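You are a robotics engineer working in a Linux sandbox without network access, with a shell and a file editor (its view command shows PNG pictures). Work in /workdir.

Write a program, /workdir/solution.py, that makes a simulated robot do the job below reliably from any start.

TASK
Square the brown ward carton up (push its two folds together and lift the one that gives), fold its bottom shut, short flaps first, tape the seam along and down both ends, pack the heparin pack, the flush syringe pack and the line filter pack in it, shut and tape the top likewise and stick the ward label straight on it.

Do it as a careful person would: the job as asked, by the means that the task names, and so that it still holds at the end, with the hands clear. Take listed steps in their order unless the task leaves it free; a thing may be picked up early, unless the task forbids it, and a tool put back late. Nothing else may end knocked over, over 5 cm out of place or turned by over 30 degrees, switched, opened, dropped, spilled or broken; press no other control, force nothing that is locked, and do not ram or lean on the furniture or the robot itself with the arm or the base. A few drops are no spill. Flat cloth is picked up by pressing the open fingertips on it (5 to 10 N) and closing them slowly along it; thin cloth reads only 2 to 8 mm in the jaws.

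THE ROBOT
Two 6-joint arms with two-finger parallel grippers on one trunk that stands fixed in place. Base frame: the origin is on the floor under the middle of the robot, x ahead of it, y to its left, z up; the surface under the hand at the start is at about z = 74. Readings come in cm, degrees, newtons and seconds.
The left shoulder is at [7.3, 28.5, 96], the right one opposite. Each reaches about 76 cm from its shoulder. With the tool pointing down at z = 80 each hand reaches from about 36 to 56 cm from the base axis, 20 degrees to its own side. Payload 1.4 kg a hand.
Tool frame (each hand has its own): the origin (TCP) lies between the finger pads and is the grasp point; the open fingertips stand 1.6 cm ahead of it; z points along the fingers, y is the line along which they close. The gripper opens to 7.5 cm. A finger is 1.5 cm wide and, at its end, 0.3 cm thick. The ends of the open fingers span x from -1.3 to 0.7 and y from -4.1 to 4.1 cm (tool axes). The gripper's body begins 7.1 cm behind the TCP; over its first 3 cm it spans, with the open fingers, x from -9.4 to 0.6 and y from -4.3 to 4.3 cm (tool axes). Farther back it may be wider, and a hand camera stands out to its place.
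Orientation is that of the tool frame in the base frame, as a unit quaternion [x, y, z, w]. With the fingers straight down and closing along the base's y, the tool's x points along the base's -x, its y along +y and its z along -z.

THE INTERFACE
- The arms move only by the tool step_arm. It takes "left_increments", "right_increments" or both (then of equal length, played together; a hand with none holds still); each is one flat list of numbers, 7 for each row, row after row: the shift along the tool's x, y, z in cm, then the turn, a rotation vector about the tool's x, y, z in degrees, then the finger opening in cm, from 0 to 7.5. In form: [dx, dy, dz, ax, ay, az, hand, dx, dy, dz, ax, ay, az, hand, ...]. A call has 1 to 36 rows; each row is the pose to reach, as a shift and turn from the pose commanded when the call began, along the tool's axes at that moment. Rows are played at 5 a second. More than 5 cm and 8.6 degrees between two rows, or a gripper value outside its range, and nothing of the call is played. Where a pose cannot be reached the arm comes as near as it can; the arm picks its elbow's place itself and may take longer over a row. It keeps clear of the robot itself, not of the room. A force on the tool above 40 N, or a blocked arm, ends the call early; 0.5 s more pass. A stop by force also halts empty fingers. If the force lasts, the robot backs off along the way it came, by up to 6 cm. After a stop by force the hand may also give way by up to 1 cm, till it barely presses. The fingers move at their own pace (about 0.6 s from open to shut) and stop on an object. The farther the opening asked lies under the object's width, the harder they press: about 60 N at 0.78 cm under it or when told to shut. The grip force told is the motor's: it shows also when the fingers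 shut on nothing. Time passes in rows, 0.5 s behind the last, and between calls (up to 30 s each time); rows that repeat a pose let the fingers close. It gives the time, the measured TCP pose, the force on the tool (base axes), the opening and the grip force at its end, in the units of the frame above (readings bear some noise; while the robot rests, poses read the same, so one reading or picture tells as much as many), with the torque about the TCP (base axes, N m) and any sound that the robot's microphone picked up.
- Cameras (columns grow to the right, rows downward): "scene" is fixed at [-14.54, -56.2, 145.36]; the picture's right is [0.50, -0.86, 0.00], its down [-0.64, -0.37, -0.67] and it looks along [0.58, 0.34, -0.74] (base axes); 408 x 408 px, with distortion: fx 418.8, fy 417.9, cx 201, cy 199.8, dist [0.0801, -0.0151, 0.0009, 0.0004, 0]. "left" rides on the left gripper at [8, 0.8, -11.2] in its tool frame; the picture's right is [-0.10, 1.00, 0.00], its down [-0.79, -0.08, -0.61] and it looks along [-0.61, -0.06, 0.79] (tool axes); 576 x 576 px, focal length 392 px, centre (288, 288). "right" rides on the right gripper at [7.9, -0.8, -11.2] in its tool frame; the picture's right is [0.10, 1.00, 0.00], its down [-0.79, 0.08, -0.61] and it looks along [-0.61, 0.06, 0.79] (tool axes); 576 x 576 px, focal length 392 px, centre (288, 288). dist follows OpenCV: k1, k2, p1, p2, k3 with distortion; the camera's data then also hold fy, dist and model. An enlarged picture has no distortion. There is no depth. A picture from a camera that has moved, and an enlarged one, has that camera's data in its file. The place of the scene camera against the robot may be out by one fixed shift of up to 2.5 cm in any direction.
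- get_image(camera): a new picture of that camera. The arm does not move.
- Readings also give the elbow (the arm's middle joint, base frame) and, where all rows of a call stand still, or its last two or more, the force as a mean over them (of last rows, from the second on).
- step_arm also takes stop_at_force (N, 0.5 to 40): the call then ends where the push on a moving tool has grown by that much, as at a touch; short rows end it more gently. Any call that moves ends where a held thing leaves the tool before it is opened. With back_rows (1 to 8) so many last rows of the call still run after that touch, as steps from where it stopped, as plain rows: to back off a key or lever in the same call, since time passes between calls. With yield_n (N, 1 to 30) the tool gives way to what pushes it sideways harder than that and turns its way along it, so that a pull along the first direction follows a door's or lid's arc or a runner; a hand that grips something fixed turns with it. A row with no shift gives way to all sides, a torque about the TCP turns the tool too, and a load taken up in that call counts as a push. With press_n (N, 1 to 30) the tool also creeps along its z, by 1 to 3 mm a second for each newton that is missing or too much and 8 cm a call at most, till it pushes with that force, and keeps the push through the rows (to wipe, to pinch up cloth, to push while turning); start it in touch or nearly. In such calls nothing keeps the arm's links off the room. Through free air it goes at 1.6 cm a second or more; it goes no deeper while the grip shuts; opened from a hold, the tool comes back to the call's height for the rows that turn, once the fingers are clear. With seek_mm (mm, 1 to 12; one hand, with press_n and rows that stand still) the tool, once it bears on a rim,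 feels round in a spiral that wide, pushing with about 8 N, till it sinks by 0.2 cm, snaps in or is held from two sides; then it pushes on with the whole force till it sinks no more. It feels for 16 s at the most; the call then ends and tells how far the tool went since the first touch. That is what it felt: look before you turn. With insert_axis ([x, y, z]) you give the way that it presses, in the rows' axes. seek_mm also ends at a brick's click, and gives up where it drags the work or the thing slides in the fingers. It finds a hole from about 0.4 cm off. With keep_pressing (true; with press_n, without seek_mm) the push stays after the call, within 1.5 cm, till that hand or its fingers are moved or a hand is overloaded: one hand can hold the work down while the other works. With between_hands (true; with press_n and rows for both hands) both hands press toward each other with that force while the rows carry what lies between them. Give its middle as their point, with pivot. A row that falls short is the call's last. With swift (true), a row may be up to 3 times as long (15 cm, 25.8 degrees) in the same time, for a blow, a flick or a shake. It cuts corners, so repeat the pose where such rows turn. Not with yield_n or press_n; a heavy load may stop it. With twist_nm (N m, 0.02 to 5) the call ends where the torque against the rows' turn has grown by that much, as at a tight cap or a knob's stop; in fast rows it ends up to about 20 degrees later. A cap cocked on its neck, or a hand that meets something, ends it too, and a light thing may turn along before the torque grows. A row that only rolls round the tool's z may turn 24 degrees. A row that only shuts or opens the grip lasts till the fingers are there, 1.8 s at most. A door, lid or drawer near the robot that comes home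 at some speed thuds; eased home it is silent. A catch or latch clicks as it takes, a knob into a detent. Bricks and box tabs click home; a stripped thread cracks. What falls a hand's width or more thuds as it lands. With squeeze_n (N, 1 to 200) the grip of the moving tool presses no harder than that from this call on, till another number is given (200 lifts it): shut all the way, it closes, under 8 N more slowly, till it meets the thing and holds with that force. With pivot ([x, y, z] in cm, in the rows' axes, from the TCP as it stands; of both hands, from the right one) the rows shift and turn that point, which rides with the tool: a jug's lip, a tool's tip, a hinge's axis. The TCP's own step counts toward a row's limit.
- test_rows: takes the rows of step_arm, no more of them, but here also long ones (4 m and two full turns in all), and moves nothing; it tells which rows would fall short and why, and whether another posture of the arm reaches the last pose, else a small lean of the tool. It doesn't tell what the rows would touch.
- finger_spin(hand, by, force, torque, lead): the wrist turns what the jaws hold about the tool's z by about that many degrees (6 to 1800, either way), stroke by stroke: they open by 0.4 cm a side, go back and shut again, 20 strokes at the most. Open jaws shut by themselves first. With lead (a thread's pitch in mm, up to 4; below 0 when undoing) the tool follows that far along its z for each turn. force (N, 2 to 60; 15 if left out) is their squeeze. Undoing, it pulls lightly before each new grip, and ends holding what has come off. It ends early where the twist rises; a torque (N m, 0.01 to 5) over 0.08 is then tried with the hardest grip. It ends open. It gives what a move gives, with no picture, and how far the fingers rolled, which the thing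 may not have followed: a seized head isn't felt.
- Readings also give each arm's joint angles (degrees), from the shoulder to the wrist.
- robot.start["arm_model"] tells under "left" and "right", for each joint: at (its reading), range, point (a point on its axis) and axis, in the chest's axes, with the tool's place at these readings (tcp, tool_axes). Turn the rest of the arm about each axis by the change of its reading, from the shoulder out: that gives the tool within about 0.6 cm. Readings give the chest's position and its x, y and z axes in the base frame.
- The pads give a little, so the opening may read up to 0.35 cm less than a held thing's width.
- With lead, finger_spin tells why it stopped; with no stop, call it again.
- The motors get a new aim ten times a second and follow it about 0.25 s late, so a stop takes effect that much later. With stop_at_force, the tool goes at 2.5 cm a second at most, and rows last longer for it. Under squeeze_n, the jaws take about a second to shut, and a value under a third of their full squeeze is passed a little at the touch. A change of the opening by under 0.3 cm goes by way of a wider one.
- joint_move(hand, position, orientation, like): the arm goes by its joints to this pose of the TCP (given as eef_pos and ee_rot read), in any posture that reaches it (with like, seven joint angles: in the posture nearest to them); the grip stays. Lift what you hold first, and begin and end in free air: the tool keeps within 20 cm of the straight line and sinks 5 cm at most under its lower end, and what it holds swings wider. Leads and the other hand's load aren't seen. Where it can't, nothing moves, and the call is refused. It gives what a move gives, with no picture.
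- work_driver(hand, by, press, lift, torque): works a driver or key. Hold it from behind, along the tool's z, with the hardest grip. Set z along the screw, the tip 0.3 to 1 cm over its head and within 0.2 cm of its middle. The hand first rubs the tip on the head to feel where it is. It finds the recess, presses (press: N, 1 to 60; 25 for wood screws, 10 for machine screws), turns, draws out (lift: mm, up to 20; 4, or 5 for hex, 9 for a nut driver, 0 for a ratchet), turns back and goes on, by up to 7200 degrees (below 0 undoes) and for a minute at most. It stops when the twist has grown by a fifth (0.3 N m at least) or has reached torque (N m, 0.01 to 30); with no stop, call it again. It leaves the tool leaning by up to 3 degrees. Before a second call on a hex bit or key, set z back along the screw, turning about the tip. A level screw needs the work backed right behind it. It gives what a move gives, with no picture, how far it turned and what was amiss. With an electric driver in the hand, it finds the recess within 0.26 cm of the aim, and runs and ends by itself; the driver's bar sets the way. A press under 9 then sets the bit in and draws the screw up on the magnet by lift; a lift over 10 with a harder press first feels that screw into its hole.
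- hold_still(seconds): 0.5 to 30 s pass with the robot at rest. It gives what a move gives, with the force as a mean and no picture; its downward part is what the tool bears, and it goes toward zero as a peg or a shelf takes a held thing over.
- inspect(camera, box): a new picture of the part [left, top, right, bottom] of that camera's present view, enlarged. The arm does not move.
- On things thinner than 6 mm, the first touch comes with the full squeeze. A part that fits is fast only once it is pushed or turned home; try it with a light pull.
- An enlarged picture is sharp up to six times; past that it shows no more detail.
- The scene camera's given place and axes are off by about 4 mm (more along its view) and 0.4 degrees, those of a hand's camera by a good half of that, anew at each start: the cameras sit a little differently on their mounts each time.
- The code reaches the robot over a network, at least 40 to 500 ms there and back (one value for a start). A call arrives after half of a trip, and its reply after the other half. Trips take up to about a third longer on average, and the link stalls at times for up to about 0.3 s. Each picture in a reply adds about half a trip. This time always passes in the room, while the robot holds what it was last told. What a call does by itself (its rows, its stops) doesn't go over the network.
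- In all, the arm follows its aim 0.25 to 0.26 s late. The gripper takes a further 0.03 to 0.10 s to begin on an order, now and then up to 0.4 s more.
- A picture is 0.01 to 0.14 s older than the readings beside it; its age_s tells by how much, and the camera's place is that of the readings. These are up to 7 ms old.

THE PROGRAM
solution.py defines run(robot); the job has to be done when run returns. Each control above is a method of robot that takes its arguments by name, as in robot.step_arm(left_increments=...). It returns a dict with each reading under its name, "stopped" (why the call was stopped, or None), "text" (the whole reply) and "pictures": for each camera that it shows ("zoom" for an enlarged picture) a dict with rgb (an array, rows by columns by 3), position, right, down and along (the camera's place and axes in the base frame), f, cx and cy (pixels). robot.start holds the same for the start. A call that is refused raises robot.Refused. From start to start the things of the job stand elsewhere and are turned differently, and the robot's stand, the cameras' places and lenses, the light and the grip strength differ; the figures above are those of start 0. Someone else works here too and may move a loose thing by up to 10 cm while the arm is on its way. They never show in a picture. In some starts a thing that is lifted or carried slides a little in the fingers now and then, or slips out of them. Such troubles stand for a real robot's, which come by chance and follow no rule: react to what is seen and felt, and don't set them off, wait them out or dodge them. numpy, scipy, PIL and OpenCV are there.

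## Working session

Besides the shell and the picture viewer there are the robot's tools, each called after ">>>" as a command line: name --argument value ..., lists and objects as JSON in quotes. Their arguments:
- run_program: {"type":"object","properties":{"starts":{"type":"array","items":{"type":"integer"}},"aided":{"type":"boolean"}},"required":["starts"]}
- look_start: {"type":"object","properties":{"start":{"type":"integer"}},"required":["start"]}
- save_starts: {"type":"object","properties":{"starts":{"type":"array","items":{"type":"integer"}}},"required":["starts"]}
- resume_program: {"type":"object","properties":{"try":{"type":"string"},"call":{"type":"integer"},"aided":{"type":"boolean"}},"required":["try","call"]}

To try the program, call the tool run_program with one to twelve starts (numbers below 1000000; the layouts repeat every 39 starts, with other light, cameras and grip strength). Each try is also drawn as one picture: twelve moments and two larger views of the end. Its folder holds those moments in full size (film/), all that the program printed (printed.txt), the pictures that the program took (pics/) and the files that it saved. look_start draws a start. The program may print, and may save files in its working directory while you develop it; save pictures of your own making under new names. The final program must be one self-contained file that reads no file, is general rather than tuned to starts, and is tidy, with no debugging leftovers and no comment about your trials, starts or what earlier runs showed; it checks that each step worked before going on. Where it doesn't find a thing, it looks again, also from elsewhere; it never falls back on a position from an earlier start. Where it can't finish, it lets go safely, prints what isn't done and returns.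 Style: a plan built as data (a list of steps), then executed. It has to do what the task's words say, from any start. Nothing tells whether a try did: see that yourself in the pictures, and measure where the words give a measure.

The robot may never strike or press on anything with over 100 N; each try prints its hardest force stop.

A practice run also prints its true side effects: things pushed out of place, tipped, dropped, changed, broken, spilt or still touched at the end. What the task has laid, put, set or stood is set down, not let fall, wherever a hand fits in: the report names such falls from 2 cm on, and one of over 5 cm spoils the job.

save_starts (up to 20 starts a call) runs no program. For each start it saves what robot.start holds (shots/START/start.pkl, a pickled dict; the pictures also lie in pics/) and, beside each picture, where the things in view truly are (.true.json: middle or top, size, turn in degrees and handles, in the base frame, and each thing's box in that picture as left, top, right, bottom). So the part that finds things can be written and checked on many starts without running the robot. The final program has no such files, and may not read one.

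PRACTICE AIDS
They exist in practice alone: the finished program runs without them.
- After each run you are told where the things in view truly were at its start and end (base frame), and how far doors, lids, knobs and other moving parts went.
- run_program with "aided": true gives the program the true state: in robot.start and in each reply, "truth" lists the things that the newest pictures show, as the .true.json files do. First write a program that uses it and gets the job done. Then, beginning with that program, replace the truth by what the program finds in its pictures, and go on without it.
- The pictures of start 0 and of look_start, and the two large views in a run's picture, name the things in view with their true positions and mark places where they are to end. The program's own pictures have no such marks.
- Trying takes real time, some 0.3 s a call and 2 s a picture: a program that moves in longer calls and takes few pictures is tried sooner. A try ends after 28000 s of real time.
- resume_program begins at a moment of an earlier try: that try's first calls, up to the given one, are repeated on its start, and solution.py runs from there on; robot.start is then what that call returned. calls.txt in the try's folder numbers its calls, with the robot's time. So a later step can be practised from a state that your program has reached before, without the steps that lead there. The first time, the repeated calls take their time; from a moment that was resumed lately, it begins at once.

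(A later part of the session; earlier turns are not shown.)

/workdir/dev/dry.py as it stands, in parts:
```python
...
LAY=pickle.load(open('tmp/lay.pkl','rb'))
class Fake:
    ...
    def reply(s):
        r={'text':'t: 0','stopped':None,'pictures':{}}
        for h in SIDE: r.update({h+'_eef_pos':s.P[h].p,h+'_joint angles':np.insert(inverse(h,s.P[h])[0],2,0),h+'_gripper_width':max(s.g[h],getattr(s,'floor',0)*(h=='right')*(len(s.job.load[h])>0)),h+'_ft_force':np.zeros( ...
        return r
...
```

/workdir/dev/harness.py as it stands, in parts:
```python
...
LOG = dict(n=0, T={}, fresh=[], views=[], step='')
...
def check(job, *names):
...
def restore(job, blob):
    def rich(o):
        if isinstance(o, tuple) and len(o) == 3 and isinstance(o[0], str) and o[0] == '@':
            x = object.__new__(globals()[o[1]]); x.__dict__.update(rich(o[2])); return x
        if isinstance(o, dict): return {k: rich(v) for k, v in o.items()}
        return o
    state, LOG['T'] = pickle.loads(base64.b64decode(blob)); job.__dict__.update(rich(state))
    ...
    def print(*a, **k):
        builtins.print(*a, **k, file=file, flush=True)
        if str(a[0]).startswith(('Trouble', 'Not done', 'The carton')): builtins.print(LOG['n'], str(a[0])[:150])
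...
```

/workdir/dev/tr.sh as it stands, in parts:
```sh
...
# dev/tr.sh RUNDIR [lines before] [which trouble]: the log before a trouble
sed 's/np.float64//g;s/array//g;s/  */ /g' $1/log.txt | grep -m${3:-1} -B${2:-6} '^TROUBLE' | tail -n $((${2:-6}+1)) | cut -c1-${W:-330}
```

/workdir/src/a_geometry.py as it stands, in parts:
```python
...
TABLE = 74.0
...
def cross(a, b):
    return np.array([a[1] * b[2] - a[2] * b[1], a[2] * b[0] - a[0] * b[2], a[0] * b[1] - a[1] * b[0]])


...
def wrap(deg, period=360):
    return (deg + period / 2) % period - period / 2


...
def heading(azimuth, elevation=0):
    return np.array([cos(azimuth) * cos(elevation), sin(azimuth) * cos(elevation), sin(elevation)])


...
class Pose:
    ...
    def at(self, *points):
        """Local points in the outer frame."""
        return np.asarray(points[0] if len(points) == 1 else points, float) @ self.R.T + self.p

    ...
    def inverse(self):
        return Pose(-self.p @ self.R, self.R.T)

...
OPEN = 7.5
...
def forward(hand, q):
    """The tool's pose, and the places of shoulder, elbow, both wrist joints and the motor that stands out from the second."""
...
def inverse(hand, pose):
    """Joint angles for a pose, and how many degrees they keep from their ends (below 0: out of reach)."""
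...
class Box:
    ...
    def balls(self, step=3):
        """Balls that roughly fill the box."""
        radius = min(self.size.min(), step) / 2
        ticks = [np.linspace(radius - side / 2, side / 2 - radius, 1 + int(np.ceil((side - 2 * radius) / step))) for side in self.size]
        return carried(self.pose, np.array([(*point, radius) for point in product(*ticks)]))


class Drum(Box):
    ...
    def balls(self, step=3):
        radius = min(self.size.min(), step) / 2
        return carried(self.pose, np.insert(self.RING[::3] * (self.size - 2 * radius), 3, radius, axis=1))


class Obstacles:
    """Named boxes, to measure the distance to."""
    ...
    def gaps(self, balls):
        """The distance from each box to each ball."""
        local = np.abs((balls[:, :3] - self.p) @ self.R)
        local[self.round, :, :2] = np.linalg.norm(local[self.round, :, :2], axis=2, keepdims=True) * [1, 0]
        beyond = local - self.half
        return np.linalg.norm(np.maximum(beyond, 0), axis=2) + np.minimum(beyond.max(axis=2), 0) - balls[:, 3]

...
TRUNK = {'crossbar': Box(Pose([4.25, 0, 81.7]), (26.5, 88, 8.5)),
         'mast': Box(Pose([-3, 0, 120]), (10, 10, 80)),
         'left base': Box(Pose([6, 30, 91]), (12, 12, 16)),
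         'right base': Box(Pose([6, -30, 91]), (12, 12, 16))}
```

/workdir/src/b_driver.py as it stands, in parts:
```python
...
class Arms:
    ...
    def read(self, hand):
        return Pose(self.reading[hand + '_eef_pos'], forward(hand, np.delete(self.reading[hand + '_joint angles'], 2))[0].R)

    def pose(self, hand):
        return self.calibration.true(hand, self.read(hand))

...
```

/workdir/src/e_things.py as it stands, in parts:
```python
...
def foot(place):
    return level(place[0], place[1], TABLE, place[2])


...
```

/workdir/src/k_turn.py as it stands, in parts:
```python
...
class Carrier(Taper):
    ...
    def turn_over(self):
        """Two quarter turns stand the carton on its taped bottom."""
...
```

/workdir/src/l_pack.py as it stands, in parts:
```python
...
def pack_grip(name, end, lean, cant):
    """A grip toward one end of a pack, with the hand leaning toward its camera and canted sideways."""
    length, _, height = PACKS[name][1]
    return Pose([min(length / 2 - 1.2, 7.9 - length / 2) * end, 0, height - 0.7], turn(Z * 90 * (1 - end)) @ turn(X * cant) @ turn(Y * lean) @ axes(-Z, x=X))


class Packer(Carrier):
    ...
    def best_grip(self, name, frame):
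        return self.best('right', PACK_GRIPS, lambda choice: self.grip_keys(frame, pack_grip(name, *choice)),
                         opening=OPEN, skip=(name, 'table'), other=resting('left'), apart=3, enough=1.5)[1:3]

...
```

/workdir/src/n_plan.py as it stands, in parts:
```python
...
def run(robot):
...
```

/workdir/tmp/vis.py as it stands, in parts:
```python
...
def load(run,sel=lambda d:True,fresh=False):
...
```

```bash
cd /workdir; sed 's/np.float64//g;s/array//g;s/  */ /g' runs/092_start4/log.txt | awk '/== 5 /{f=1} f' | cut -c1-260 | head -90
```

```text
== 5 tape #369 499s cpu 41 
Trouble while trying to turn the carton over: stopped in row 18 (right hand): the force on the tool passed its limit at 42 N (the readings are from after the stop); the commanded pose is now the measured one
TROUBLE 371 Trouble ['turn_over:2048', 'straighten:2040', 'carry:2025', 'travel:589', 'play:376']
 carton [ 40.8 -16.7 125.4 -1.3 86.3 77.3 86.3 87. ] 258 0.97 ('miss', ([0.7, 0.4, 1.2]), 'bbf=90 btf=4 fbf=90 lbf=92 lw=89 rbf=93 rw=89')
#382 carried l[39.0, -9.5, 86.9] r[41.2, -31.8, 86.9] b[47.7, -20.0, 86.9] [32.4, -21.3, 86.9] -84.0 90 bbf=90 fbf=90 lbf=91 lw=89 rbf=92 rw=89
 carton [ 40.9 -20.4 96.5 -0.8 85.5 76.3 85.9 86.5] 274 0.96 ('miss', ([0.8, 0.3, 0.9]), 'bbf=90 fbf=90 lbf=91 lw=89 rbf=92 rw=89')
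#392 carried l[39.3, -9.5, 81.8] r[41.2, -31.7, 81.9] b[40.3, -20.7, 74.2] [40.2, -20.5, 89.5] -85.0 180 bbf=90 btf=5 fbf=90 ftf=-4 lbf=90 lw=89 rbf=90 rtf=-1 rw=89
#398 carried l[38.2, -10.0, 79.5] r[40.7, -32.2, 79.5] b[31.9, -22.1, 79.5] [47.1, -20.2, 79.5] -84.0 90 bbf=90 btf=5 fbf=90 lbf=90 ltf=1 lw=89 rbf=90 rtf=1 rw=89
 carton [ 40.4 -20.8 97.2 -0.2 1.4 1.2 3.4 -1.2] 233 0.97 ('miss', ([1. , 0.3, 0.8]), 'bbf=90 btf=5 fbf=90 ftf=-4 lbf=90 lw=89 rbf=90 rw=89')
== 6 turn_over #402 151s cpu 47 
 pack site [ 34. -18. 102.] 0.1
== 7 choose_pack_site #402 0s cpu 47 
#407 carried l[31.4, -6.3, 79.5] r[35.5, -28.3, 79.5] b[26.0, -18.8, 79.5] [41.0, -15.8, 79.5] -80.0 90 bbf=90 btf=5 fbf=90 lbf=90 ltf=1 lw=89 rbf=90 rtf=1 rw=89
 carton [ 34.2 -17. 101.7 -0.4 1.8 2.4 3.5 -1.8] 208 0.97 ('miss', ([0.8, 0.3, 1.1]), 'bbf=90 btf=5 fbf=90 ftf=-4 lbf=90 lw=89 rbf=90 rw=89')
 grip heparin pack [ 41.98 6.7 125.14] -1 12 0 1.4
 take heparin pack -0.08
 carton [ 34.4 -16.9 101.2 -0.8 1.1 4.2 3.4 -0.9] 145 0.74 ('miss', ([0.9, 0.4, 0.6]), 'bbf=90 btf=5 fbf=90 ftf=-4 lbf=90 lw=89 rw=89')
 [0.02 0.03 0.2 ] [-0.11 -0.01 -0.04] [-0.24 0.08 0.03] packed 42 {'heparin pack': (([ 5.1, -4.2, -8. ]), -3, 0)}
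== 8 pack #450 124s cpu 50 
 slide flush syringe pack left [57.95 4.4 ] [48.95 7.4 ] 0 room 3.0
 touch 0.2 0.19 touch 0.6 0.35 touch 1.0 0.43 grip flush syringe pack [49.12 7.15 31.03] -1 20 0 1.4
 take flush syringe pack -0.07
 carton [ 36.4 -20.2 100.3 -1.2 1.1 6.8 3.4 -1.9] 96 0.62 ('miss', ([ 1.7, -3.2, 0.5]), 'bbf=90 btf=5 fbf=90 ftf=-4 lw=89 rbf=90 rw=89')
 carton [ 35.3 -16.5 101.1 -0.4 1.2 2.7 3.5 -1.9] 205 0.89 ('miss', ([0.6, 0.5, 1.3]), 'bbf=90 btf=5 fbf=90 ftf=-4 lbf=90 lw=89 rbf=90 rw=89')
 [-0.16 0.09 0.06] [ 0.03 -0.22 0.06] [ 0.06 -0.04 0.02] packed 52 {'flush syringe pack': (([-3.3, 3.8, -8.3]), 1, 0)}
== 9 pack #506 134s cpu 55 
 grip line filter pack [ 61.54 -12.1 132.34] 1 20 -10 2.3
 take line filter pack 0.25
 carton [ 34.8 -17.2 100.1 1.7 -0.4 2.2 3.3 -1.8] 161 0.69 ('miss', ([1.1, 0.2, 1.6]), 'bbf=90 fbf=90 ftf=-4 lw=89 rbf=90 rw=89')
 [-0.05 0.01 0.01] [0.05 0.08 0.05] [-0.07 0.39 -0.02] packed 29 {'line filter pack': (([-5.5, -3.7, -8.1]), 0, 0)}
== 10 pack #538 67s cpu 56 
#549 carried l[40.1, -9.6, 79.5] r[41.9, -31.9, 79.5] b[33.4, -21.5, 79.5] [48.7, -20.0, 79.5] -85.0 90 bbf=90 btf=3 fbf=90 lbf=90 ltf=1 lw=89 rbf=90 rw=89
 carton [ 41.9 -20.3 95.5 0.4 -0.1 -1.3 2.2 -3.3] 256 0.97 ('miss', ([0.9, 0.5, 0.9]), 'bbf=90 btf=3 fbf=90 ftf=-5 lbf=90 lw=89 rbf=90 rw=89')
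== 11 straighten #553 40s cpu 58 
#559 pinched far [ 0. -2. 6.] [ 0. 0.17 -0.98] r[41.9, -31.5, 79.5] b[33.4, -21.1, 79.5] [48.7, -19.7, 79.5] -86.0 90 bbf=90 btf=3 fbf=90 ftf=-5 ltf=1 rbf=90 rtf=2 rw=89
#562 twisted 33 r[41.8, -29.4, 79.5] b[33.1, -19.1, 79.5] [48.4, -17.4, 79.5] -85.0 90 bbf=90 btf=3 fbf=90 ftf=-5 lbf=90 ltf=1 rbf=90 rtf=3 rw=89
 carton [ 41.3 -17.8 96.4 0.1 0. 0.3 15.5 -3.8] 230 0.84 ('miss', ([0.5, 0.5, 1. ]), 'bbf=90 btf=3 fbf=90 ftf=-5 lbf=90 lw=89 rbf=90 rw=89')
 carton [ 41.3 -17.7 96.4 0. 0.4 1.1 2. -3.7] 240 0.93 ('miss', ([0.5, 0.6, 1. ]), 'bbf=90 btf=3 fbf=90 ftf=-5 lbf=90 lw=89 rbf=90 rw=89')
#576 pinched far [ 0. -2. 6.] [ 0. 0.17 -0.98] r[41.8, -29.0, 79.5] b[33.2, -18.6, 79.5] [48.5, -17.1, 79.5] -85.0 90 bbf=90 btf=3 fbf=90 ftf=-5 ltf=1 rbf=90 rtf=2 rw=89
#579 twisted 35 l[39.2, -4.2, 79.5] r[41.7, -26.5, 79.5] b[32.8, -16.3, 79.5] [48.1, -14.4, 79.5] -84.0 90 bbf=90 btf=3 fbf=90 ftf=-5 lbf=90 ltf=1 lw=89 rbf=90 rtf=3 rw=89
 carton [ 40.8 -14.9 97.2 -0.5 0.3 1.7 18.5 -2.6] 248 0.87 ('miss', ([0.4, 0.6, 0.5]), 'bbf=90 btf=3 fbf=90 ftf=-5 lbf=90 lw=89 rbf=90 rw=89')
 carton [ 40.9 -14.8 97.3 -0. 0.5 1.7 2.1 -3.1] 235 0.91 ('miss', ([0.5, 0.6, 0.6]), 'bbf=90 btf=3 fbf=90 ftf=-5 lbf=90 lw=89 rbf=90 rw=89')
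#591 pinched far [ 0. -2. 6.] [ 0. 0.17 -0.98] r[41.6, -26.1, 79.5] b[32.9, -15.9, 79.5] [48.1, -14.1, 79.5] -84.0 90 bbf=90 btf=3 fbf=90 ftf=-5 lbf=90 ltf=1 rbf=90 rtf=2 rw=89
#594 twisted 36 l[38.8, -1.2, 79.5] r[41.5, -23.4, 79.5] b[32.5, -13.3, 79.5] [47.8, -11.3, 79.5] -83.0 90 bbf=90 btf=3 fbf=90 ftf=-5 lbf=90 ltf=1 lw=89 rbf=90 rtf=3 rw=89
 carton [ 40.4 -11.8 98.4 1.1 0.1 2.2 20.5 -3.7] 242 0.84 ('miss', ([0.3, 0.6, 1.2]), 'bbf=90 btf=3 fbf=90 ftf=-5 lbf=90 lw=89 rbf=90 rw=89')
 carton [ 40.4 -11.8 98.4 1. 0.3 2. 3.3 -3.7] 241 0.87 ('miss', ([0.3, 0.6, 1.2]), 'bbf=90 btf=3 fbf=90 ftf=-5 lbf=90 lw=89 rbf=90 rw=89')
#607 pinched far [ 0. -2. 6.] [ 0. 0.34 -0.94] r[41.4, -23.0, 79.5] b[32.5, -13.0, 79.5] [47.7, -10.9, 79.5] -83.0 90 bbf=90 btf=3 fbf=90 ftf=-5 lbf=90 ltf=1 rbf=90 rtf=2 rw=89
#610 twisted 33 l[38.3, 1.4, 79.5] r[41.5, -20.8, 79.5] b[32.3, -10.9, 79.5] [47.5, -8.5, 79.5] -82.0 90 bbf=90 btf=3 fbf=90 ftf=-5 lbf=90 ltf=1 lw=89 rbf=90 rtf=3 rw=89
 carton [40.3 -9. 99.4 0.6 0.1 0.3 18.3 -0.4] 235 0.88 ('miss', ([0.5, 0.7, 0.9]), 'bbf=90 btf=3 fbf=90 ftf=-5 lbf=90 lw=89 rbf=90 rw=89')
 carton [40.4 -9.1 99.2 0.5 0. 0.5 1.9 -1.2] 237 0.95 ('miss', ([0.5, 0.7, 0.7]), 'bbf=90 btf=3 fbf=90 ftf=-5 lbf=90 lw=89 rbf=90 rw=89')
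Trouble while trying to fold the top's short flaps: the far flap does not fold
TROUBLE 617 Trouble ['fold_short_flaps:1684', 'work_flap:1680']
 carton [40.5 -9.1 99.1 0.3 -0.1 0.4 4.2 0.1] 247 0.97 ('miss', ([0.6, 0.7, 0.6]), 'bbf=90 btf=3 fbf=90 ftf=-5 lbf=90 lw=89 rbf=90 rw=89')
#630 pinched far [ 0. -2. 6.] [ 0. 0.34 -0.94] r[41.4, -20.1, 79.5] b[32.3, -10.2, 79.5] [47.5, -7.8, 79.5] -82.0 90 bbf=90 btf=3 fbf=90 ftf=-5 lbf=90 ltf=1 rbf=90 rtf=2 rw=89
#633 twisted 33 l[38.1, 4.1, 79.5] r[41.3, -18.1, 79.5] b[32.1, -8.2, 79.5] [47.3, -5.8, 79.5] -82.0 90 bbf=90 btf=3 fbf=90 ftf=-5 lbf=90 ltf=1 lw=89 rbf=90 rtf=3 rw=89
 carton [40.1 -6.3 99.5 0.5 0.4 0.4 18.3 0.1] 220 0.88 ('miss', ([0.4, 0.8, 1.2]), 'bbf=90 btf=3 fbf=90 ftf=-5 lbf=90 lw=89 rbf=90 rw=89')
 carton [40.2 -6.3 99.3 0.5 0.3 0.2 1.8 -0.2] 224 0.95 ('miss', ([0.5, 0.8, 1.1]), 'bbf=90 btf=3 fbf=90 ftf=-5 lbf=90 lw=89 rbf=90 rw=89')
#648 pinched far [ 0. -2. 6.] [ 0. 0.34 -0.94] r[41.3, -17.6, 79.5] b[32.1, -7.7, 79.5] [47.3, -5.4, 79.5] -82.0 90 bbf=90 btf=3 fbf=90 ftf=-5 lbf=90 ltf=1 rbf=90 rtf=2 rw=89
#651 twisted 35 r[41.0, -14.9, 79.5] b[31.8, -5.1, 79.5] [47.0, -2.6, 79.5] -82.0 90 bbf=90 btf=3 fbf=90 ftf=-5 lbf=90 ltf=1 rbf=90 rtf=3 rw=89
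 carton [ 39.8 -3.5 101.3 0.3 -0.4 -0.6 19.3 -0.1] 239 0.89 ('miss', ([0.5, 0.7, 1. ]), 'bbf=90 btf=3 fbf=90 ftf=-5 lbf=90 lw=89 rbf=90 rw=89')
 carton [ 39.8 -3.5 101.5 0.5 -0.5 -0.4 0.6 -0.4] 240 0.94 ('miss', ([0.5, 0.7, 1.2]), 'bbf=90 btf=3 fbf=90 ftf=-5 lbf=90 lw=89 rbf=90 rw=89')
#665 pinched far [0. 0. 6.] [ 0. 0.34 -0.94] r[41.2, -14.8, 79.5] b[31.7, -5.1, 79.5] [46.8, -2.3, 79.5] -80.0 90 bbf=90 btf=3 fbf=90 ftf=-5 lbf=90 ltf=1 rbf=90 rtf=1 rw=89
#668 twisted 36 l[37.0, 10.1, 79.5] r[40.9, -11.9, 79.5] b[31.4, -2.3, 79.5] [46.5, 0.6, 79.5] -80.0 90 bbf=90 btf=3 fbf=90 ftf=-5 lbf=90 ltf=1 lw=89 rbf=90 rtf=3 rw=89
 carton [ 39.4 -0.1 102. -0. -0.5 -0.1 20.7 -0.5] 241 0.89 ('miss', ([0.5, 0.9, 1.2]), 'bbf=90 btf=3 fbf=90 ftf=-5 lbf=90 lw=89 rbf=90 rw=89')
 carton [ 39.4 -0.1 102.1 0.1 -0.5 -0. 0.1 -0.7] 235 0.94 ('miss', ([0.5, 0.9, 1.3]), 'bbf=90 btf=3 fbf=90 ftf=-5 lbf=90 lw=89 rbf=90 rw=89')
#683 pinched far [0. 0. 6.] [ 0. 0.64 -0.77] r[40.9, -11.5, 79.5] b[31.5, -1.9, 79.5] [46.6, 0.9, 79.5] -80.0 90 bbf=90 btf=3 fbf=90 ftf=-5 lbf=90 ltf=1 rbf=90 rtf=1 rw=89
#686 twisted 47 r[41.0, -6.5, 79.5] b[32.1, 3.6, 79.5] [47.3, 5.6, 79.5] -83.0 90 bbf=90 btf=3 fbf=90 ftf=-5 lbf=90 ltf=1 rbf=90 rtf=3 rw=89
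 ! 689 ['right hand out of reach, approached as far as the arm can: row 6 (row 6: the arm would meet the other arm; short by 1.0 cm and 0.0 degrees)']
 ! gap 1.1 33 33 [[50.6, 17.3, 0.0, 103.9, 38.4, 133.5, 23.6], [38.7, -1.2, 0.0, 106.9, 78.5, 89.9, -1.8]]
Trouble while trying to fold the top's short flaps: right hand out of reach, approached as far as the arm can: row 6 (row 6: the arm would meet the other arm; short by 1.0 cm and 0.0 degrees)
TROUBLE 689 Trouble ['fold_short_flaps:1684', 'work_flap:1678', 'twist:1596', 'move:411', 'play:376']
 carton [40.4 4.2 96.2 0.3 1.4 0.2 17.8 0.4] 231 0.95 ('miss', ([0.4, 0.8, 1.6]), 'bbf=90 btf=3 fbf=90 ftf=-5 lbf=90 lw=89 rbf=90 rw=89')
Trouble while trying to fold the top's short flaps: no room for the right hand (arm)
TROUBLE 698 Trouble ['fold_short_flaps:1684', 'work_flap:1678', 'twist:1581', 'choose:536']
Not done: fold the top's short flaps; fold the top's long flaps; tape the top; stick the label on; put the tape gun back; clear the hands
```

```bash
cd /workdir; ls runs/092_start4/pics | grep -v json | awk -F_ '$1>=550 && $1<=570' | head -20; sed -n '555,566p' runs/092_start4/calls.txt | cut -c1-220; cat tmp/crop.py; for s in 1 2 10 22 9; do grep -A1 "pinched far" runs/092_start$s/log.txt | sed 's/np.float64//g;s/array//g;s/  */ /g' | cut -c1-200 | tail -2; done
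```

```text
550_right.png
557_right.png
560_left.png
555 1027.6 s step_arm
556 1028.4 s step_arm
557 1029.8 s step_arm
558 1031.4 s step_arm
559 1031.5 s get_image
560 1039.4 s step_arm
561 1042.0 s step_arm
562 1042.1 s get_image
563 1044.3 s step_arm
564 1045.9 s step_arm
565 1047.1 s step_arm
566 1049.2 s step_arm
import sys
from PIL import Image, ImageDraw
# crop.py cols size file:x0,y0,x1,y1 ...
cols,size=int(sys.argv[1]),int(sys.argv[2]); ims=[]
for a in sys.argv[3:]:
    f,_,b=a.partition(':'); im=Image.open(f).convert('RGB')
    if b: im=im.crop(tuple(map(int,b.split(','))))
    s=size/max(im.size); im=im.resize((int(im.width*s),int(im.height*s)),Image.LANCZOS); ImageDraw.Draw(im).text((3,3),f.split('/')[-1],fill=(255,255,0)); ims.append(im)
M=Image.new('RGB',(size*cols,size*((len(ims)+cols-1)//cols)))
for k,i in enumerate(ims): M.paste(i,((k%cols)*size,(k//cols)*size))
M.save('/workdir/tmp/m.png')
#458 pinched far [ 0. -2. 6.] [ 0. 0.17 -0.98] l[40.2, -11.5, 79.5] r[46.4, -32.9, 79.5] b[36.0, -24.6, 79.5] [50.6, -19.8, 79.5] -74.0 90 bbf=90 ftf=-1 lw=88 rtf=2 rw=88
#461 twisted 59 l[39.9, -11.5, 79.5] r[46.4, -32.9, 79.5] b[35.9, -24.7, 79.5] [50.4, -19.6, 79.5] -73.0 90 bbf=90 ftf=-1 lw=88 rtf=52 rw=88
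#453 pinched far [ 0. -2. 6.] [ 0. 0.17 -0.98] r[46.8, -32.9, 79.5] b[36.4, -24.5, 79.5] [51.0, -19.9, 79.5] -74.0 90 bbf=90 fbf=90 ftf=-1 lbf=90 ltf=1 rbf=90 rtf=2 rw=88
#456 twisted 57 l[40.1, -11.4, 79.5] r[46.7, -32.8, 79.5] b[36.2, -24.6, 79.5] [50.7, -19.6, 79.5] -73.0 90 bbf=90 fbf=90 ftf=-1 lbf=90 ltf=1 lw=88 rbf=90 rtf=51 rw=88
#531 pinched far [ 0. -2. 6.] [ 0. 0.17 -0.98] r[43.6, -34.9, 79.5] b[34.3, -25.2, 79.5] [49.4, -22.4, 79.5] -81.0 90 bbf=90 btf=-1 fbf=90 ftf=-1 lbf=90 ltf=1 rbf=90 rtf=10 rw=88
#534 twisted 56 l[40.0, -13.0, 79.5] r[43.7, -35.0, 79.5] b[34.3, -25.5, 79.5] [49.4, -22.5, 79.5] -80.0 90 bbf=90 btf=-1 fbf=90 ftf=-1 lbf=90 ltf=1 lw=88 rbf=90 rtf=52 rw=88
#452 pinched far [ 0. -2. 6.] [ 0. 0.17 -0.98] l[40.1, -14.7, 79.5] r[46.2, -36.2, 79.5] b[35.9, -27.9, 79.5] [50.5, -23.1, 79.5] -74.0 90 bbf=90 ftf=-1 lw=87 rbf=90 rw=87
#455 twisted 55 l[39.9, -14.7, 79.5] r[46.2, -36.2, 79.5] b[35.8, -27.9, 79.5] [50.3, -23.0, 79.5] -74.0 90 bbf=90 ftf=-1 lw=87 rbf=90 rtf=51 rw=87
#448 pinched far [ 0. -2. 6.] [ 0. 0.17 -0.98] l[40.4, -11.7, 79.5] r[47.9, -32.8, 79.5] b[37.0, -25.0, 79.5] [51.4, -19.5, 79.5] -70.0 90 bbf=90 btf=1 ftf=-1 lw=89 rbf=90 rtf=1 rw=89
#451 twisted 55 l[40.3, -11.7, 79.5] r[47.9, -32.7, 79.5] b[37.0, -25.0, 79.5] [51.3, -19.4, 79.5] -70.0 90 bbf=90 btf=1 ftf=-1 lw=89 rtf=51 rw=89
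```

```bash
cd /workdir; ls runs/092_start4/pics | grep -v json | tr '\n' ' ' | cut -c1-2500; ls runs/092_start4/film; cat runs/092_start4/printed.txt | head
```

```text
000_left.png 000_right.png 000_scene.png 002_right.png 005_left.png 007_right.png 009_right.png 012_right.png 014_right.png 017_left.png 019_left.png 025_right.png 038_right.png 042_left.png 062_left.png 084_scene.png 092_scene.png 098_scene.png 103_scene.png 105_scene.png 107_scene.png 112_scene.png 114_scene.png 118_left.png 121_right.png 126_right.png 135_right.png 139_right.png 149_right.png 155_scene.png 158_scene.png 163_left.png 165_right.png 174_scene.png 177_scene.png 182_left.png 184_right.png 193_scene.png 197_scene.png 202_left.png 204_right.png 214_scene.png 218_left.png 220_right.png 227_scene.png 231_scene.png 236_left.png 238_right.png 244_scene.png 247_scene.png 252_left.png 254_right.png 262_scene.png 265_scene.png 270_left.png 272_right.png 278_scene.png 280_left.png 282_right.png 285_right.png 297_left.png 303_scene.png 315_scene.png 330_left.png 332_right.png 335_right.png 348_left.png 354_scene.png 366_scene.png 382_scene.png 400_left.png 402_right.png 404_left.png 411_left.png 413_right.png 418_scene.png 420_left.png 422_right.png 428_scene.png 434_scene.png 436_left.png 438_right.png 443_scene.png 445_left.png 447_right.png 454_right.png 466_right.png 468_left.png 487_right.png 492_left.png 500_left.png 506_right.png 515_right.png 519_left.png 521_left.png 525_right.png 545_right.png 550_right.png 557_right.png 560_left.png 577_right.png 589_scene.png 591_left.png 593_right.png 599_scene.png 602_scene.png 607_left.png 609_right.png 616_scene.png 619_scene.png 624_left.png 626_right.png 631_scene.png 634_scene.png 639_left.png 641_right.png 647_scene.png 650_scene.png 655_left.png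 657_right.png 661_left.png 663_right.png 670_scene.png 673_scene.png 678_left.png 680_right.png 688_scene.png 691_scene.png 696_left.png 698_right.png 705_scene.png 708_scene.png 714_left.png 716_right.png 723_scene.png 726_scene.png 735_left.png 737_right.png 
00_0s.png
01_114s.png
02_174s.png
03_367s.png
04_503s.png
05_704s.png
06_856s.png
07_1042s.png
08_1100s.png
09_1170s.png
10_1218s.png
11_1278s.png
42 Trouble while trying to square the carton up: stopped in row 1 (left hand): the force on the tool passed its limit at 42 N (the readings are from afte
284 Trouble while trying to tape the bottom: left hand out of reach, approached as far as the arm can: row 9 (row 9: the arm would meet the other arm; sho
371 Trouble while trying to turn the carton over: stopped in row 18 (right hand): the force on the tool passed its limit at 42 N (the readings are from af
617 Trouble while trying to fold the top's short flaps: the far flap does not fold
689 Trouble while trying to fold the top's short flaps: right hand out of reach, approached as far as the arm can: row 6 (row 6: the arm would meet the ot
698 Trouble while trying to fold the top's short flaps: no room for the right hand (arm)
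699 Not done: fold the top's short flaps; fold the top's long flaps; tape the top; stick the label on; put the tape gun back; clear the hands
```

```bash
cd /workdir; P=runs/092_start4/pics; python3 tmp/crop.py 2 600 $P/599_scene.png:60,40,300,280 $P/602_scene.png:60,40,300,280 $P/616_scene.png:60,40,300,280 $P/619_scene.png:60,40,300,280
```

```text
(no output)
```

View /workdir/tmp/m.png

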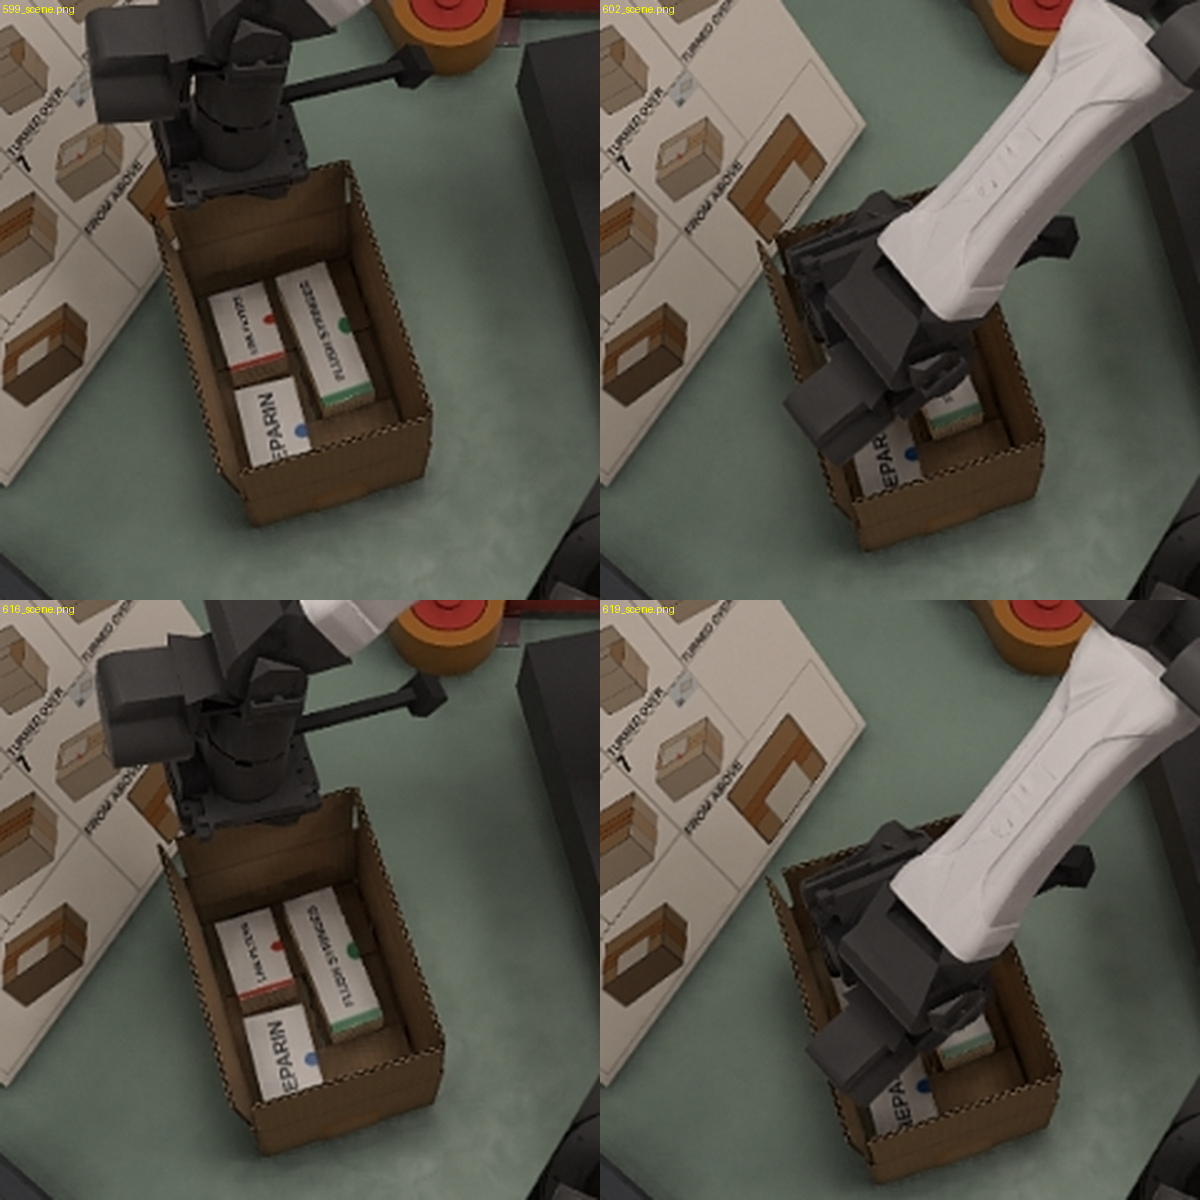

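```bash
cd /workdir; cat dev/dry.py | head -120; cat tmp/t2.py
```

```text
"""kinematic dry run with the truth in place of vision: python3 dev/dry.py [-v] START..."""
import sys,pickle,io,contextlib,os
os.chdir('/workdir'); exec(open('solution.py').read())
LAY=pickle.load(open('tmp/lay.pkl','rb'))
class Fake:
    class Refused(Exception): pass
    def __init__(s,n):
        s.start=pickle.load(open(f'shots/{n}/start.pkl','rb')); s.n=0; s.msgs=[]
        s.P={h:forward(h,np.delete(s.start[h+'_joint angles'],2))[0] for h in SIDE}; s.g={h:7.5 for h in SIDE}
    def reply(s):
        r={'text':'t: 0','stopped':None,'pictures':{}}
        for h in SIDE: r.update({h+'_eef_pos':s.P[h].p,h+'_joint angles':np.insert(inverse(h,s.P[h])[0],2,0),h+'_gripper_width':max(s.g[h],getattr(s,'floor',0)*(h=='right')*(len(s.job.load[h])>0)),h+'_ft_force':np.zeros(3),h+'_ft_torque':np.zeros(3)})
        return r
    def step_arm(s,**k):
        s.n+=1; rows={h:np.reshape(k[h+'_increments'],(-1,7)) for h in SIDE if h+'_increments' in k}; P0=dict(s.P); worst={}
        W=Obstacles({**TRUNK,**s.job.things,'table':Box(Pose([40,0,69]),(200,200,8))},('flat','carton','what may')+('gun',)*(sys._getframe(4).f_code.co_name in('grip','move')))
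        for i in range(len(next(iter(rows.values())))):
            for h,r in rows.items():
                P=P0[h]@Pose(r[i,:3],turn(r[i,3:6])); d,a=P.gap(s.P[h]); s.P[h]=P; s.g[h]=r[i,6]
                c={'reach':inverse(h,P)[1]/5-.3,'row':min(5-d,8.6-a)}
                B=s.job.balls(h,P,r[i,6]); tip=np.linalg.norm(B[:,:3]-P.p,axis=1)<2+r[i,6]/2
                g,n=W.nearest(B[~tip]); c[n]=g
                c['arm']=between(B,arm_balls(OTHER[h],s.P[OTHER[h]],s.g[OTHER[h]]))-2
                for n,v in c.items():
                    if v<min(0,worst.get((h,n),0)): worst[h,n]=v
        if worst:
            st=[f for f in traceback.extract_stack() if f.name not in('call','play','move','step_arm','travel','arrive')][-1]
            s.msgs.append(f'{st.name}:{st.lineno} '+', '.join(f'{h[0]} {n} {v:.1f}' for (h,n),v in worst.items()))
        return s.reply()
    def other(s,**k): s.n+=1; return s.reply()
    get_image=inspect=hold_still=other
def peek(*a,**k): pass
truth=carton_miss=gun_miss=label_miss=label_on=peek
def snapshot(job,k): pickle.dump(({a:b for a,b in job.__dict__.items() if a!='robot'},job.robot.P,job.robot.g),open(f'tmp/dry/{n}_{k}.pkl','wb'))
FROM,TO=int(os.environ.get('FROM',0)),int(os.environ.get('TO',99))
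exec(open('dev/fake.py').read())
verbose='-v' in sys.argv
for n in [int(a) for a in sys.argv[1:] if a!='-v'] or [n for n in LAY if FULL(LAY[n])]:
    f=Fake(n); f.job=Dry(f); f.job.truth=LAY[n]; out=io.StringIO(); t=time.time(); LOG['n']=0
    if FROM:
        if not os.path.exists(f'tmp/dry/{n}_{FROM}.pkl'): print(n,'no state'); continue
        d,f.P,f.g=pickle.load(open(f'tmp/dry/{n}_{FROM}.pkl','rb')); f.job.__dict__.update(d)
    with contextlib.redirect_stdout(sys.stdout if verbose else out):
        for k,(w,name,*a) in list(enumerate(PLAN))[FROM:TO]:
            LOG['step']=name
            try: getattr(f.job,name)(*a)
            except Trouble as e: print('TROUBLE',k,name,e,[f'{q.name}:{q.lineno}' for q in traceback.extract_tb(e.__traceback__)][2:]); break
            snapshot(f.job,k+1)
    L=out.getvalue().splitlines(); keep=[l.strip()[:220] for l in L if 'TROUBLE' in l or (os.environ.get('SHOW') and any(w in l for w in os.environ['SHOW'].split(',')))]
    print(n,getattr(f.job,'site',''),f.n,getattr(f,'tests',0),f'{time.time()-t:.0f}s',sum('slide' in l for l in L),'|'.join(keep),'|'.join(dict.fromkeys(f.msgs))[:400],flush=True)
import sys; sys.argv=['x']
src=open('/workdir/dev/dry.py').read().split("verbose=")[0]; exec(src)
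def state(n_,k):
    global n; n=n_
    f=Fake(n); f.job=Dry(f); f.job.truth=LAY[n]; d,f.P,f.g=pickle.load(open(f'tmp/dry/{n}_{k}.pkl','rb')); f.job.__dict__.update(d); return f.job
```

```bash
cd /workdir; cat > tmp/t3.py <<'E'
import sys,glob; sys.argv=['x']
exec(open('/workdir/dev/dry.py').read().split("verbose=")[0])
def real(run,k,cls=None):
    global n; n=int(run.split('start')[1])%39
    f=Fake(n if n in LAY else 2); j=f.job=(cls or Job)(f); F=glob.glob(f'runs/{run}/state_*_{k}.pkl')[0]
    restore(j,base64.b64encode(open(F,'rb').read())); f.P=dict(j.sent); f.g=dict(j.opening); j.reading=f.reply(); return j
def show(j,hand,path,skip=()):
    W=Obstacles({**TRUNK,**j.things,'table':Box(Pose(Z*(TABLE-10)),(400,400,20))},skip)
    for i,(P,o) in enumerate(path):
        B=j.balls(hand,P,o); G=W.gaps(B); a,b=np.unravel_index(G.argmin(),G.shape)
        print(i+1,P.p.round(1),inverse(hand,P)[0].round(),round(G.min(),1),W.names[a],b,B[b].round(1))
E
cat > tmp/a.py <<'E'
exec(open('/workdir/tmp/t3.py').read())
j=real('092_start4',6)
print(j.carton.values,j.turn_site,j.site,j.places,j.things['leaflet'].pose.p)
old=j.route
def route(hand,goal,opening=None,skip=()):
    p=old(hand,goal,opening,skip)
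    if hand=='right': show(j,hand,p); raise SystemExit
    return p
j.route=route
j.turn_over()
E
OMP_NUM_THREADS=1 python3 tmp/a.py; grep -n "^37[0-2] " runs/092_start4/calls.txt; python3 - <<'E'
import pickle
s,T=pickle.load(open('/workdir/runs/092_start4/state_369_6.pkl','rb'))
for k,t in T.items():
    if 'centre' in t: print(k,t['centre'],t.get('yaw'),t.get('size'))
E
```

```text
[ 40.24 -18.79 125.43  -1.13  89.97  89.95  90.    89.99] [ 41. -21.  96.] [ 39.5 -18.  124. ] {'ward label': array([ 69.96,  -1.41, 220.5 ]), 'heparin pack': array([ 41.98,   6.7 , 125.14]), 'flush syringe pack': array([58.12,  4.35, 30.28]), 'line filter pack': array([ 61.53, -12.11, 132.35]), 'tape gun': array([ 19.7 , -53.92, -15.32])} [ 63.14 -39.81  80.66]
1 [ 22.3 -23.9 110.2] [ 20. -40. 106.  73.  90.  -0.] 3.7 right base 41 [ -0.8 -32.5 107.2   4.5]
2 [ 22.3 -23.9 110.2] [ 20. -40. 106.  73.  90.  -0.] 3.7 right base 41 [ -0.8 -32.5 107.2   4.5]
3 [ 22.3 -23.9 110.2] [ 20. -40. 106.  73.  90.  -0.] 3.7 right base 41 [ -0.8 -32.5 107.2   4.5]
4 [ 22.3 -23.9 110.2] [ 20. -40. 106.  73.  90.  -0.] 3.7 right base 41 [ -0.8 -32.5 107.2   4.5]
5 [ 22.3 -23.9 110.2] [ 20. -40. 106.  73.  90.  -0.] 3.7 right base 41 [ -0.8 -32.5 107.2   4.5]
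6 [ 24.4 -23.8 110.1] [ 17. -33. 103.  74.  86.  -9.] 4.7 right base 41 [  0.4 -31.8 108.2   4.5]
7 [ 26.7 -23.9 109.6] [ 14. -26. 100.  74.  83. -18.] 5.6 right base 41 [  1.8 -31.1 109.1   4.5]
8 [ 29.2 -24.  108.9] [ 12. -19.  96.  74.  79. -27.] 6.2 right base 41 [  3.4 -30.5 109.7   4.5]
9 [ 31.8 -24.4 107.9] [  9. -12.  93.  75.  76. -35.] 6.7 right base 41 [  5.  -30.1 110.2   4.5]
10 [ 34.4 -24.9 106.6] [  6.  -5.  90.  75.  72. -44.] 7.0 right base 41 [  6.8 -29.9 110.5   4.5]
11 [ 37.1 -25.7 105. ] [  3.   2.  87.  76.  68. -53.] 7.0 right base 41 [  8.5 -29.9 110.5   4.5]
12 [ 39.7 -26.6 103.1] [ -0.   9.  83.  76.  65. -62.] 6.8 right base 41 [ 10.3 -30.  110.3   4.5]
13 [ 42.2 -27.6 100.9] [ -3.  16.  80.  77.  61. -71.] 6.5 right base 41 [ 12.  -30.3 110.    4.5]
14 [ 44.4 -28.8  98.4] [ -6.  23.  77.  77.  57. -80.] 4.8 carton inner flap 1 [ 44.8 -27.9  97.4   0.2]
15 [ 46.5 -30.2  95.7] [ -9.  30.  73.  77.  54. -88.] 2.6 carton inner flap 0 [ 46.5 -29.1  94.8   0.2]
16 [ 48.3 -31.6  92.8] [-12.  37.  70.  78.  50. -97.] 2.8 carton far wall 0 [ 48.3 -30.5  92.    0.2]
17 [ 48.4 -31.6  90.3] [-12.  38.  74.  73.  50. -97.] 2.1 leaflet 32 [ 46.8 -45.9  93.9   2. ]
18 [ 48.3 -31.6  87.8] [-12.  39.  79.  67.  50. -97.] 1.4 leaflet 32 [ 46.7 -45.9  91.4   2. ]
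370:370 717.3 s step_arm
371:371 722.1 s step_arm
372:372 723.5 s step_arm
brown ward carton [33.1, -23.4, 86.9] -56.0 [22.0, 10.6, 0.4]
heparin pack [41.7, 6.1, 76.1] -56.0 [10.0, 5.2, 4.2]
flush syringe pack [57.6, 3.6, 75.8] 30.0 [13.0, 4.6, 3.6]
line filter pack [61.0, -12.5, 76.0] -48.0 [7.5, 5.0, 4.0]
ward label [69.7, -1.9, 81.5] -142.0 [7.6, 11.4, 0.0]
left wall [33.3, -9.9, 86.9] None None
back wall [45.9, -15.1, 86.9] None None
front top flap [33.1, -23.4, 77.8] None None
left top flap [33.3, -10.0, 78.1] None None
front bottom flap [36.2, -21.3, 92.2] None None
left bottom flap [35.4, -13.1, 91.7] None None
back top flap [45.9, -15.1, 77.8] None None
back bottom flap [42.8, -17.2, 92.2] None None
carton leaflet [60.8, -38.6, 87.3] -133.0 [42.0, 19.3, 26.5]
red tape gun [16.3, -54.2, 76.9] -14.0 [30.7, 12.5, 5.8]
red band vial [-10.8, -50.0, 77.5] -145.0 [4.2, 4.2, 6.9]
blue band vial [0.2, -61.0, 77.5] -165.0 [4.2, 4.2, 6.9]
yellow band vial [-5.3, -55.5, 77.5] -105.0 [4.2, 4.2, 6.9]
green band vial [5.7, -66.5, 77.5] -125.0 [4.2, 4.2, 6.9]
right wall [45.7, -28.5, 86.9] None None
right top flap [44.8, -27.4, 78.2] None None
right bottom flap [43.6, -25.4, 91.6] None None
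label feeder [71.3, -4.0, 77.7] -142.0 [12.0, 11.8, 7.5]
green vial adapter [-17.9, -57.8, 75.7] 45.0 [2.9, 2.9, 3.4]
neck plate [-8.7, -81.8, 74.6] -134.0 [28.2, 5.1, 1.3]
dose leaflet [5.0, -95.5, 87.3] -135.0 [42.0, 19.3, 26.5]
```

```bash
cd /workdir; cat > tmp/a.py <<'E'
exec(open('/workdir/tmp/t3.py').read())
for s in [0,1,2,3,4,5,6,7,8,9,10,22]:
    j=real(f'092_start{s}',1); T=LOG['T']; t=T.get('carton leaflet')
    if not t: continue
    B=j.things['leaflet'].pose; ft=B.at(-8,0,-10); yaw=B.yaw; d=heading(t['yaw']+90); tf=np.array([*t['centre'][:2],74])-d*t['size'][1]/2
    print(s,'depth err',round((ft-tf)@d,1),'side',round((ft-tf)@cross(Z,d),1),'yaw',round(wrap(yaw-t['yaw']-90),1),t['size'],check(j))
E
OMP_NUM_THREADS=1 python3 tmp/a.py | sed 's/  */ /g'
```

```text
0 depth err 1.6 side 1.1 yaw 0.6 [42.0, 19.3, 26.5] fla[1.3 0.2 1.6] tap[ 1.9 -0.1 1.8] war[1. 1.1 2.1] hep[0.6 0.6 1.1] flu[0.8 0.8 2.2] lin[0.8 1.1 1. ]
1 depth err 0.3 side -1.7 yaw -2.1 [42.0, 19.3, 26.5] fla[-0.9 -0.8 -1. ] tap[-1.8 -0.3 -0.8] war[-0.5 -1.6 -0.6] hep[-0.1 -0.7 -1.2] flu[ 0. -1. -1.3] lin[ 0. -1.3 -1.6]
2 depth err 0.7 side -1.1 yaw 0.5 [42.0, 19.3, 26.5] fla[-0.7 -0.6 0.8] tap[-0.8 -0.7 -0. ] war[-0.7 -0.5 0.3] hep[-0.9 -0.3 0.5] flu[-0.4 -0.3 0.3] lin[-0.9 -0.4 1.2]
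4 depth err 1.2 side 0.5 yaw 1.1 [42.0, 19.3, 26.5] fla[0.4 0. 0.6] tap[ 0.6 -0.2 0.8] war[0.3 0.5 2.5] hep[0.2 0.4 1. ] flu[0.6 0.5 0.6] lin[0.4 0.4 1.1]
7 depth err 0.3 side 1.0 yaw -1.3 [42.0, 19.3, 26.5] fla[0.4 0.5 1.6] tap[0.6 0.1 2.2] war[-0. 1.1 1.9] hep[-0.1 1.2 0.9] flu[0.2 1.1 0.5] lin[-0.2 0.9 0.6]
8 depth err 0.4 side -1.3 yaw -3.7 [42.0, 19.3, 26.5] fla[-0.8 -0.5 -1.2] tap[-1.4 -0. -1.3] war[-0.4 -1.2 -0.8] hep[-0.2 -0.4 -0.7] flu[ 0.2 -0.9 -0.6] lin[-0.8 -0.7 -0.3]
10 depth err -0.2 side 1.0 yaw -0.9 [42.0, 19.3, 26.5] fla[-0.9 0.9 1.2] tap[-0.8 0.8 1.4] war[-1. 1.7 2.6] hep[-1.2 1.4 1.8] flu[-0.8 1.7 1.2] lin[-0.8 1.5 1.7]
```

```bash
cd /workdir; sed 's/np.float64//g;s/array//g;s/  */ /g' runs/092_start6/log.txt | awk '/== 9 /{f=1} f' | cut -c1-300 | head -30; cat > tmp/a.py <<'E'
exec(open('/workdir/tmp/t3.py').read())
j=real('092_start6',10)
name='line filter pack'; print(j.places[name], j.carton.values)
c,room=j.best_grip(name,foot(j.places[name])); print(c,room)
g=pack_grip(name,*c); P=foot(j.places[name])@g
show(j,'right',[(P@Pose(Z*-z),OPEN) for z in (7,3.5,0)],(name,'table'))
print(np.round(forward('right',inverse('right',P)[0])[1],1))
E
OMP_NUM_THREADS=1 python3 tmp/a.py | sed 's/  */ /g'
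```

```text
== 9 pack #478 139s cpu 49 
 grip line filter pack [ 65.13 -27.2 -3.12] -1 20 0 1.1
 ! 487 ['the right upper arm leant on something, up to 8 N']
 take line filter pack -0.05
 ! 488 ["right hand out of reach, approached as far as the arm can: row 4 (row 4: the arm can't take that pose from this posture; short by 1.0 cm and 0.0 degrees)", 'the right upper arm leant on something, up to 24 N']
Trouble while trying to pack the line filter pack: stopped in row 5 (right hand): the force on the tool passed its limit at 40 N (the readings are from after the stop); the commanded pose is now the measured one
TROUBLE 488 Trouble ['pack:2162', 'fetch_pack:2102', 'take:1754', 'move:411', 'play:376']
 ! 491 ['the right upper arm leant on something, up to 27 N']
 ! 492 ['the right upper arm leant on something, up to 15 N']
 ! 495 ['the right upper arm leant on something, up to 33 N', 'hardest press of base, trunk or arm so far: 32 N']
 ! 496 ['the right upper arm leant on something, up to 15 N', 'hardest press of base, trunk or arm so far: 32 N']
 ! 498 ['hardest press of base, trunk or arm so far: 32 N']
 carton [ 35.9 -29.2 100.7 1.2 0.9 -1.9 1.1 -1.3] 187 0.88 ('miss', ([-1.1, -0.6, 0.2]), 'bbf=90 lw=89 rbf=90 rw=89')
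Trouble while trying to pack the line filter pack: 'line filter pack'
TROUBLE 499 KeyError ['pack:2162', 'fetch_pack:2097', 'shift_until:1303']
 ! 500 ['hardest press of base, trunk or arm so far: 32 N']
 ! 501 ['hardest press of base, trunk or arm so far: 32 N']
 ! 502 ['the right upper arm leant on something, up to 10 N', 'hardest press of base, trunk or arm so far: 32 N']
 ! 503 ['the right upper arm leant on something, up to 47 N', 'hardest press of base, trunk or arm so far: 47 N']
 ! 504 ['the right upper arm leant on something, up to 19 N', 'hardest press of base, trunk or arm so far: 47 N']
 ! 505 ['hardest press of base, trunk or arm so far: 47 N']
 ! 506 ['hardest press of base, trunk or arm so far: 47 N']
 ! 507 ['the right upper arm leant on something, up to 33 N', 'hardest press of base, trunk or arm so far: 47 N']
 ! 508 ['the right upper arm leant on something, up to 14 N', 'hardest press of base, trunk or arm so far: 47 N']
 ! 509 ['the right upper arm leant on something, up to 14 N', 'hardest press of base, trunk or arm so far: 47 N']
 ! 510 ['hardest press of base, trunk or arm so far: 47 N']
 ! 511 ['hardest press of base, trunk or arm so far: 47 N']
 ! 513 ['hardest press of base, trunk or arm so far: 47 N']
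 carton [ 35.9 -29.1 100.9 1.1 0.9 -1.9 0.9 -1. ] 225 0.97 ('miss', ([-1.1, -0.5, 0.3]), 'bbf=90 lw=89 rbf=90 rw=89')
 ! 515 ['hardest press of base, trunk or arm so far: 47 N']
[ 65.13 -27.2 -3.12] [ 36.74 -28.79 101.26 1.01 0.53 3.59 1.44 -0.6 ]
(-1, 20, 0) 1.1086140726951839
1 [ 60.2 -26.9 83.9] [ 3. 61. 45. 54. 92. 6.] 1.7 carton outer flap 32 [ 47.9 -26.3 92.2 2. ]
2 [ 61.4 -27. 80.6] [ 3. 67. 41. 52. 92. 6.] 2.9 carton outer flap 32 [ 49.1 -26.3 88.9 2. ]
3 [ 62.6 -27.1 77.3] [ 3. 74. 33. 53. 92. 6.] 3.8 ward label 0 10 [ 66.6 -23. 82.1 0.5]
[[ 8. -29.9 96. ]
 [ 33.4 -28.5 103.1]
 [ 58.5 -27.1 101.4]
 [ 61. -27. 94.4]
 [ 67.6 -26.6 96.8]]
```

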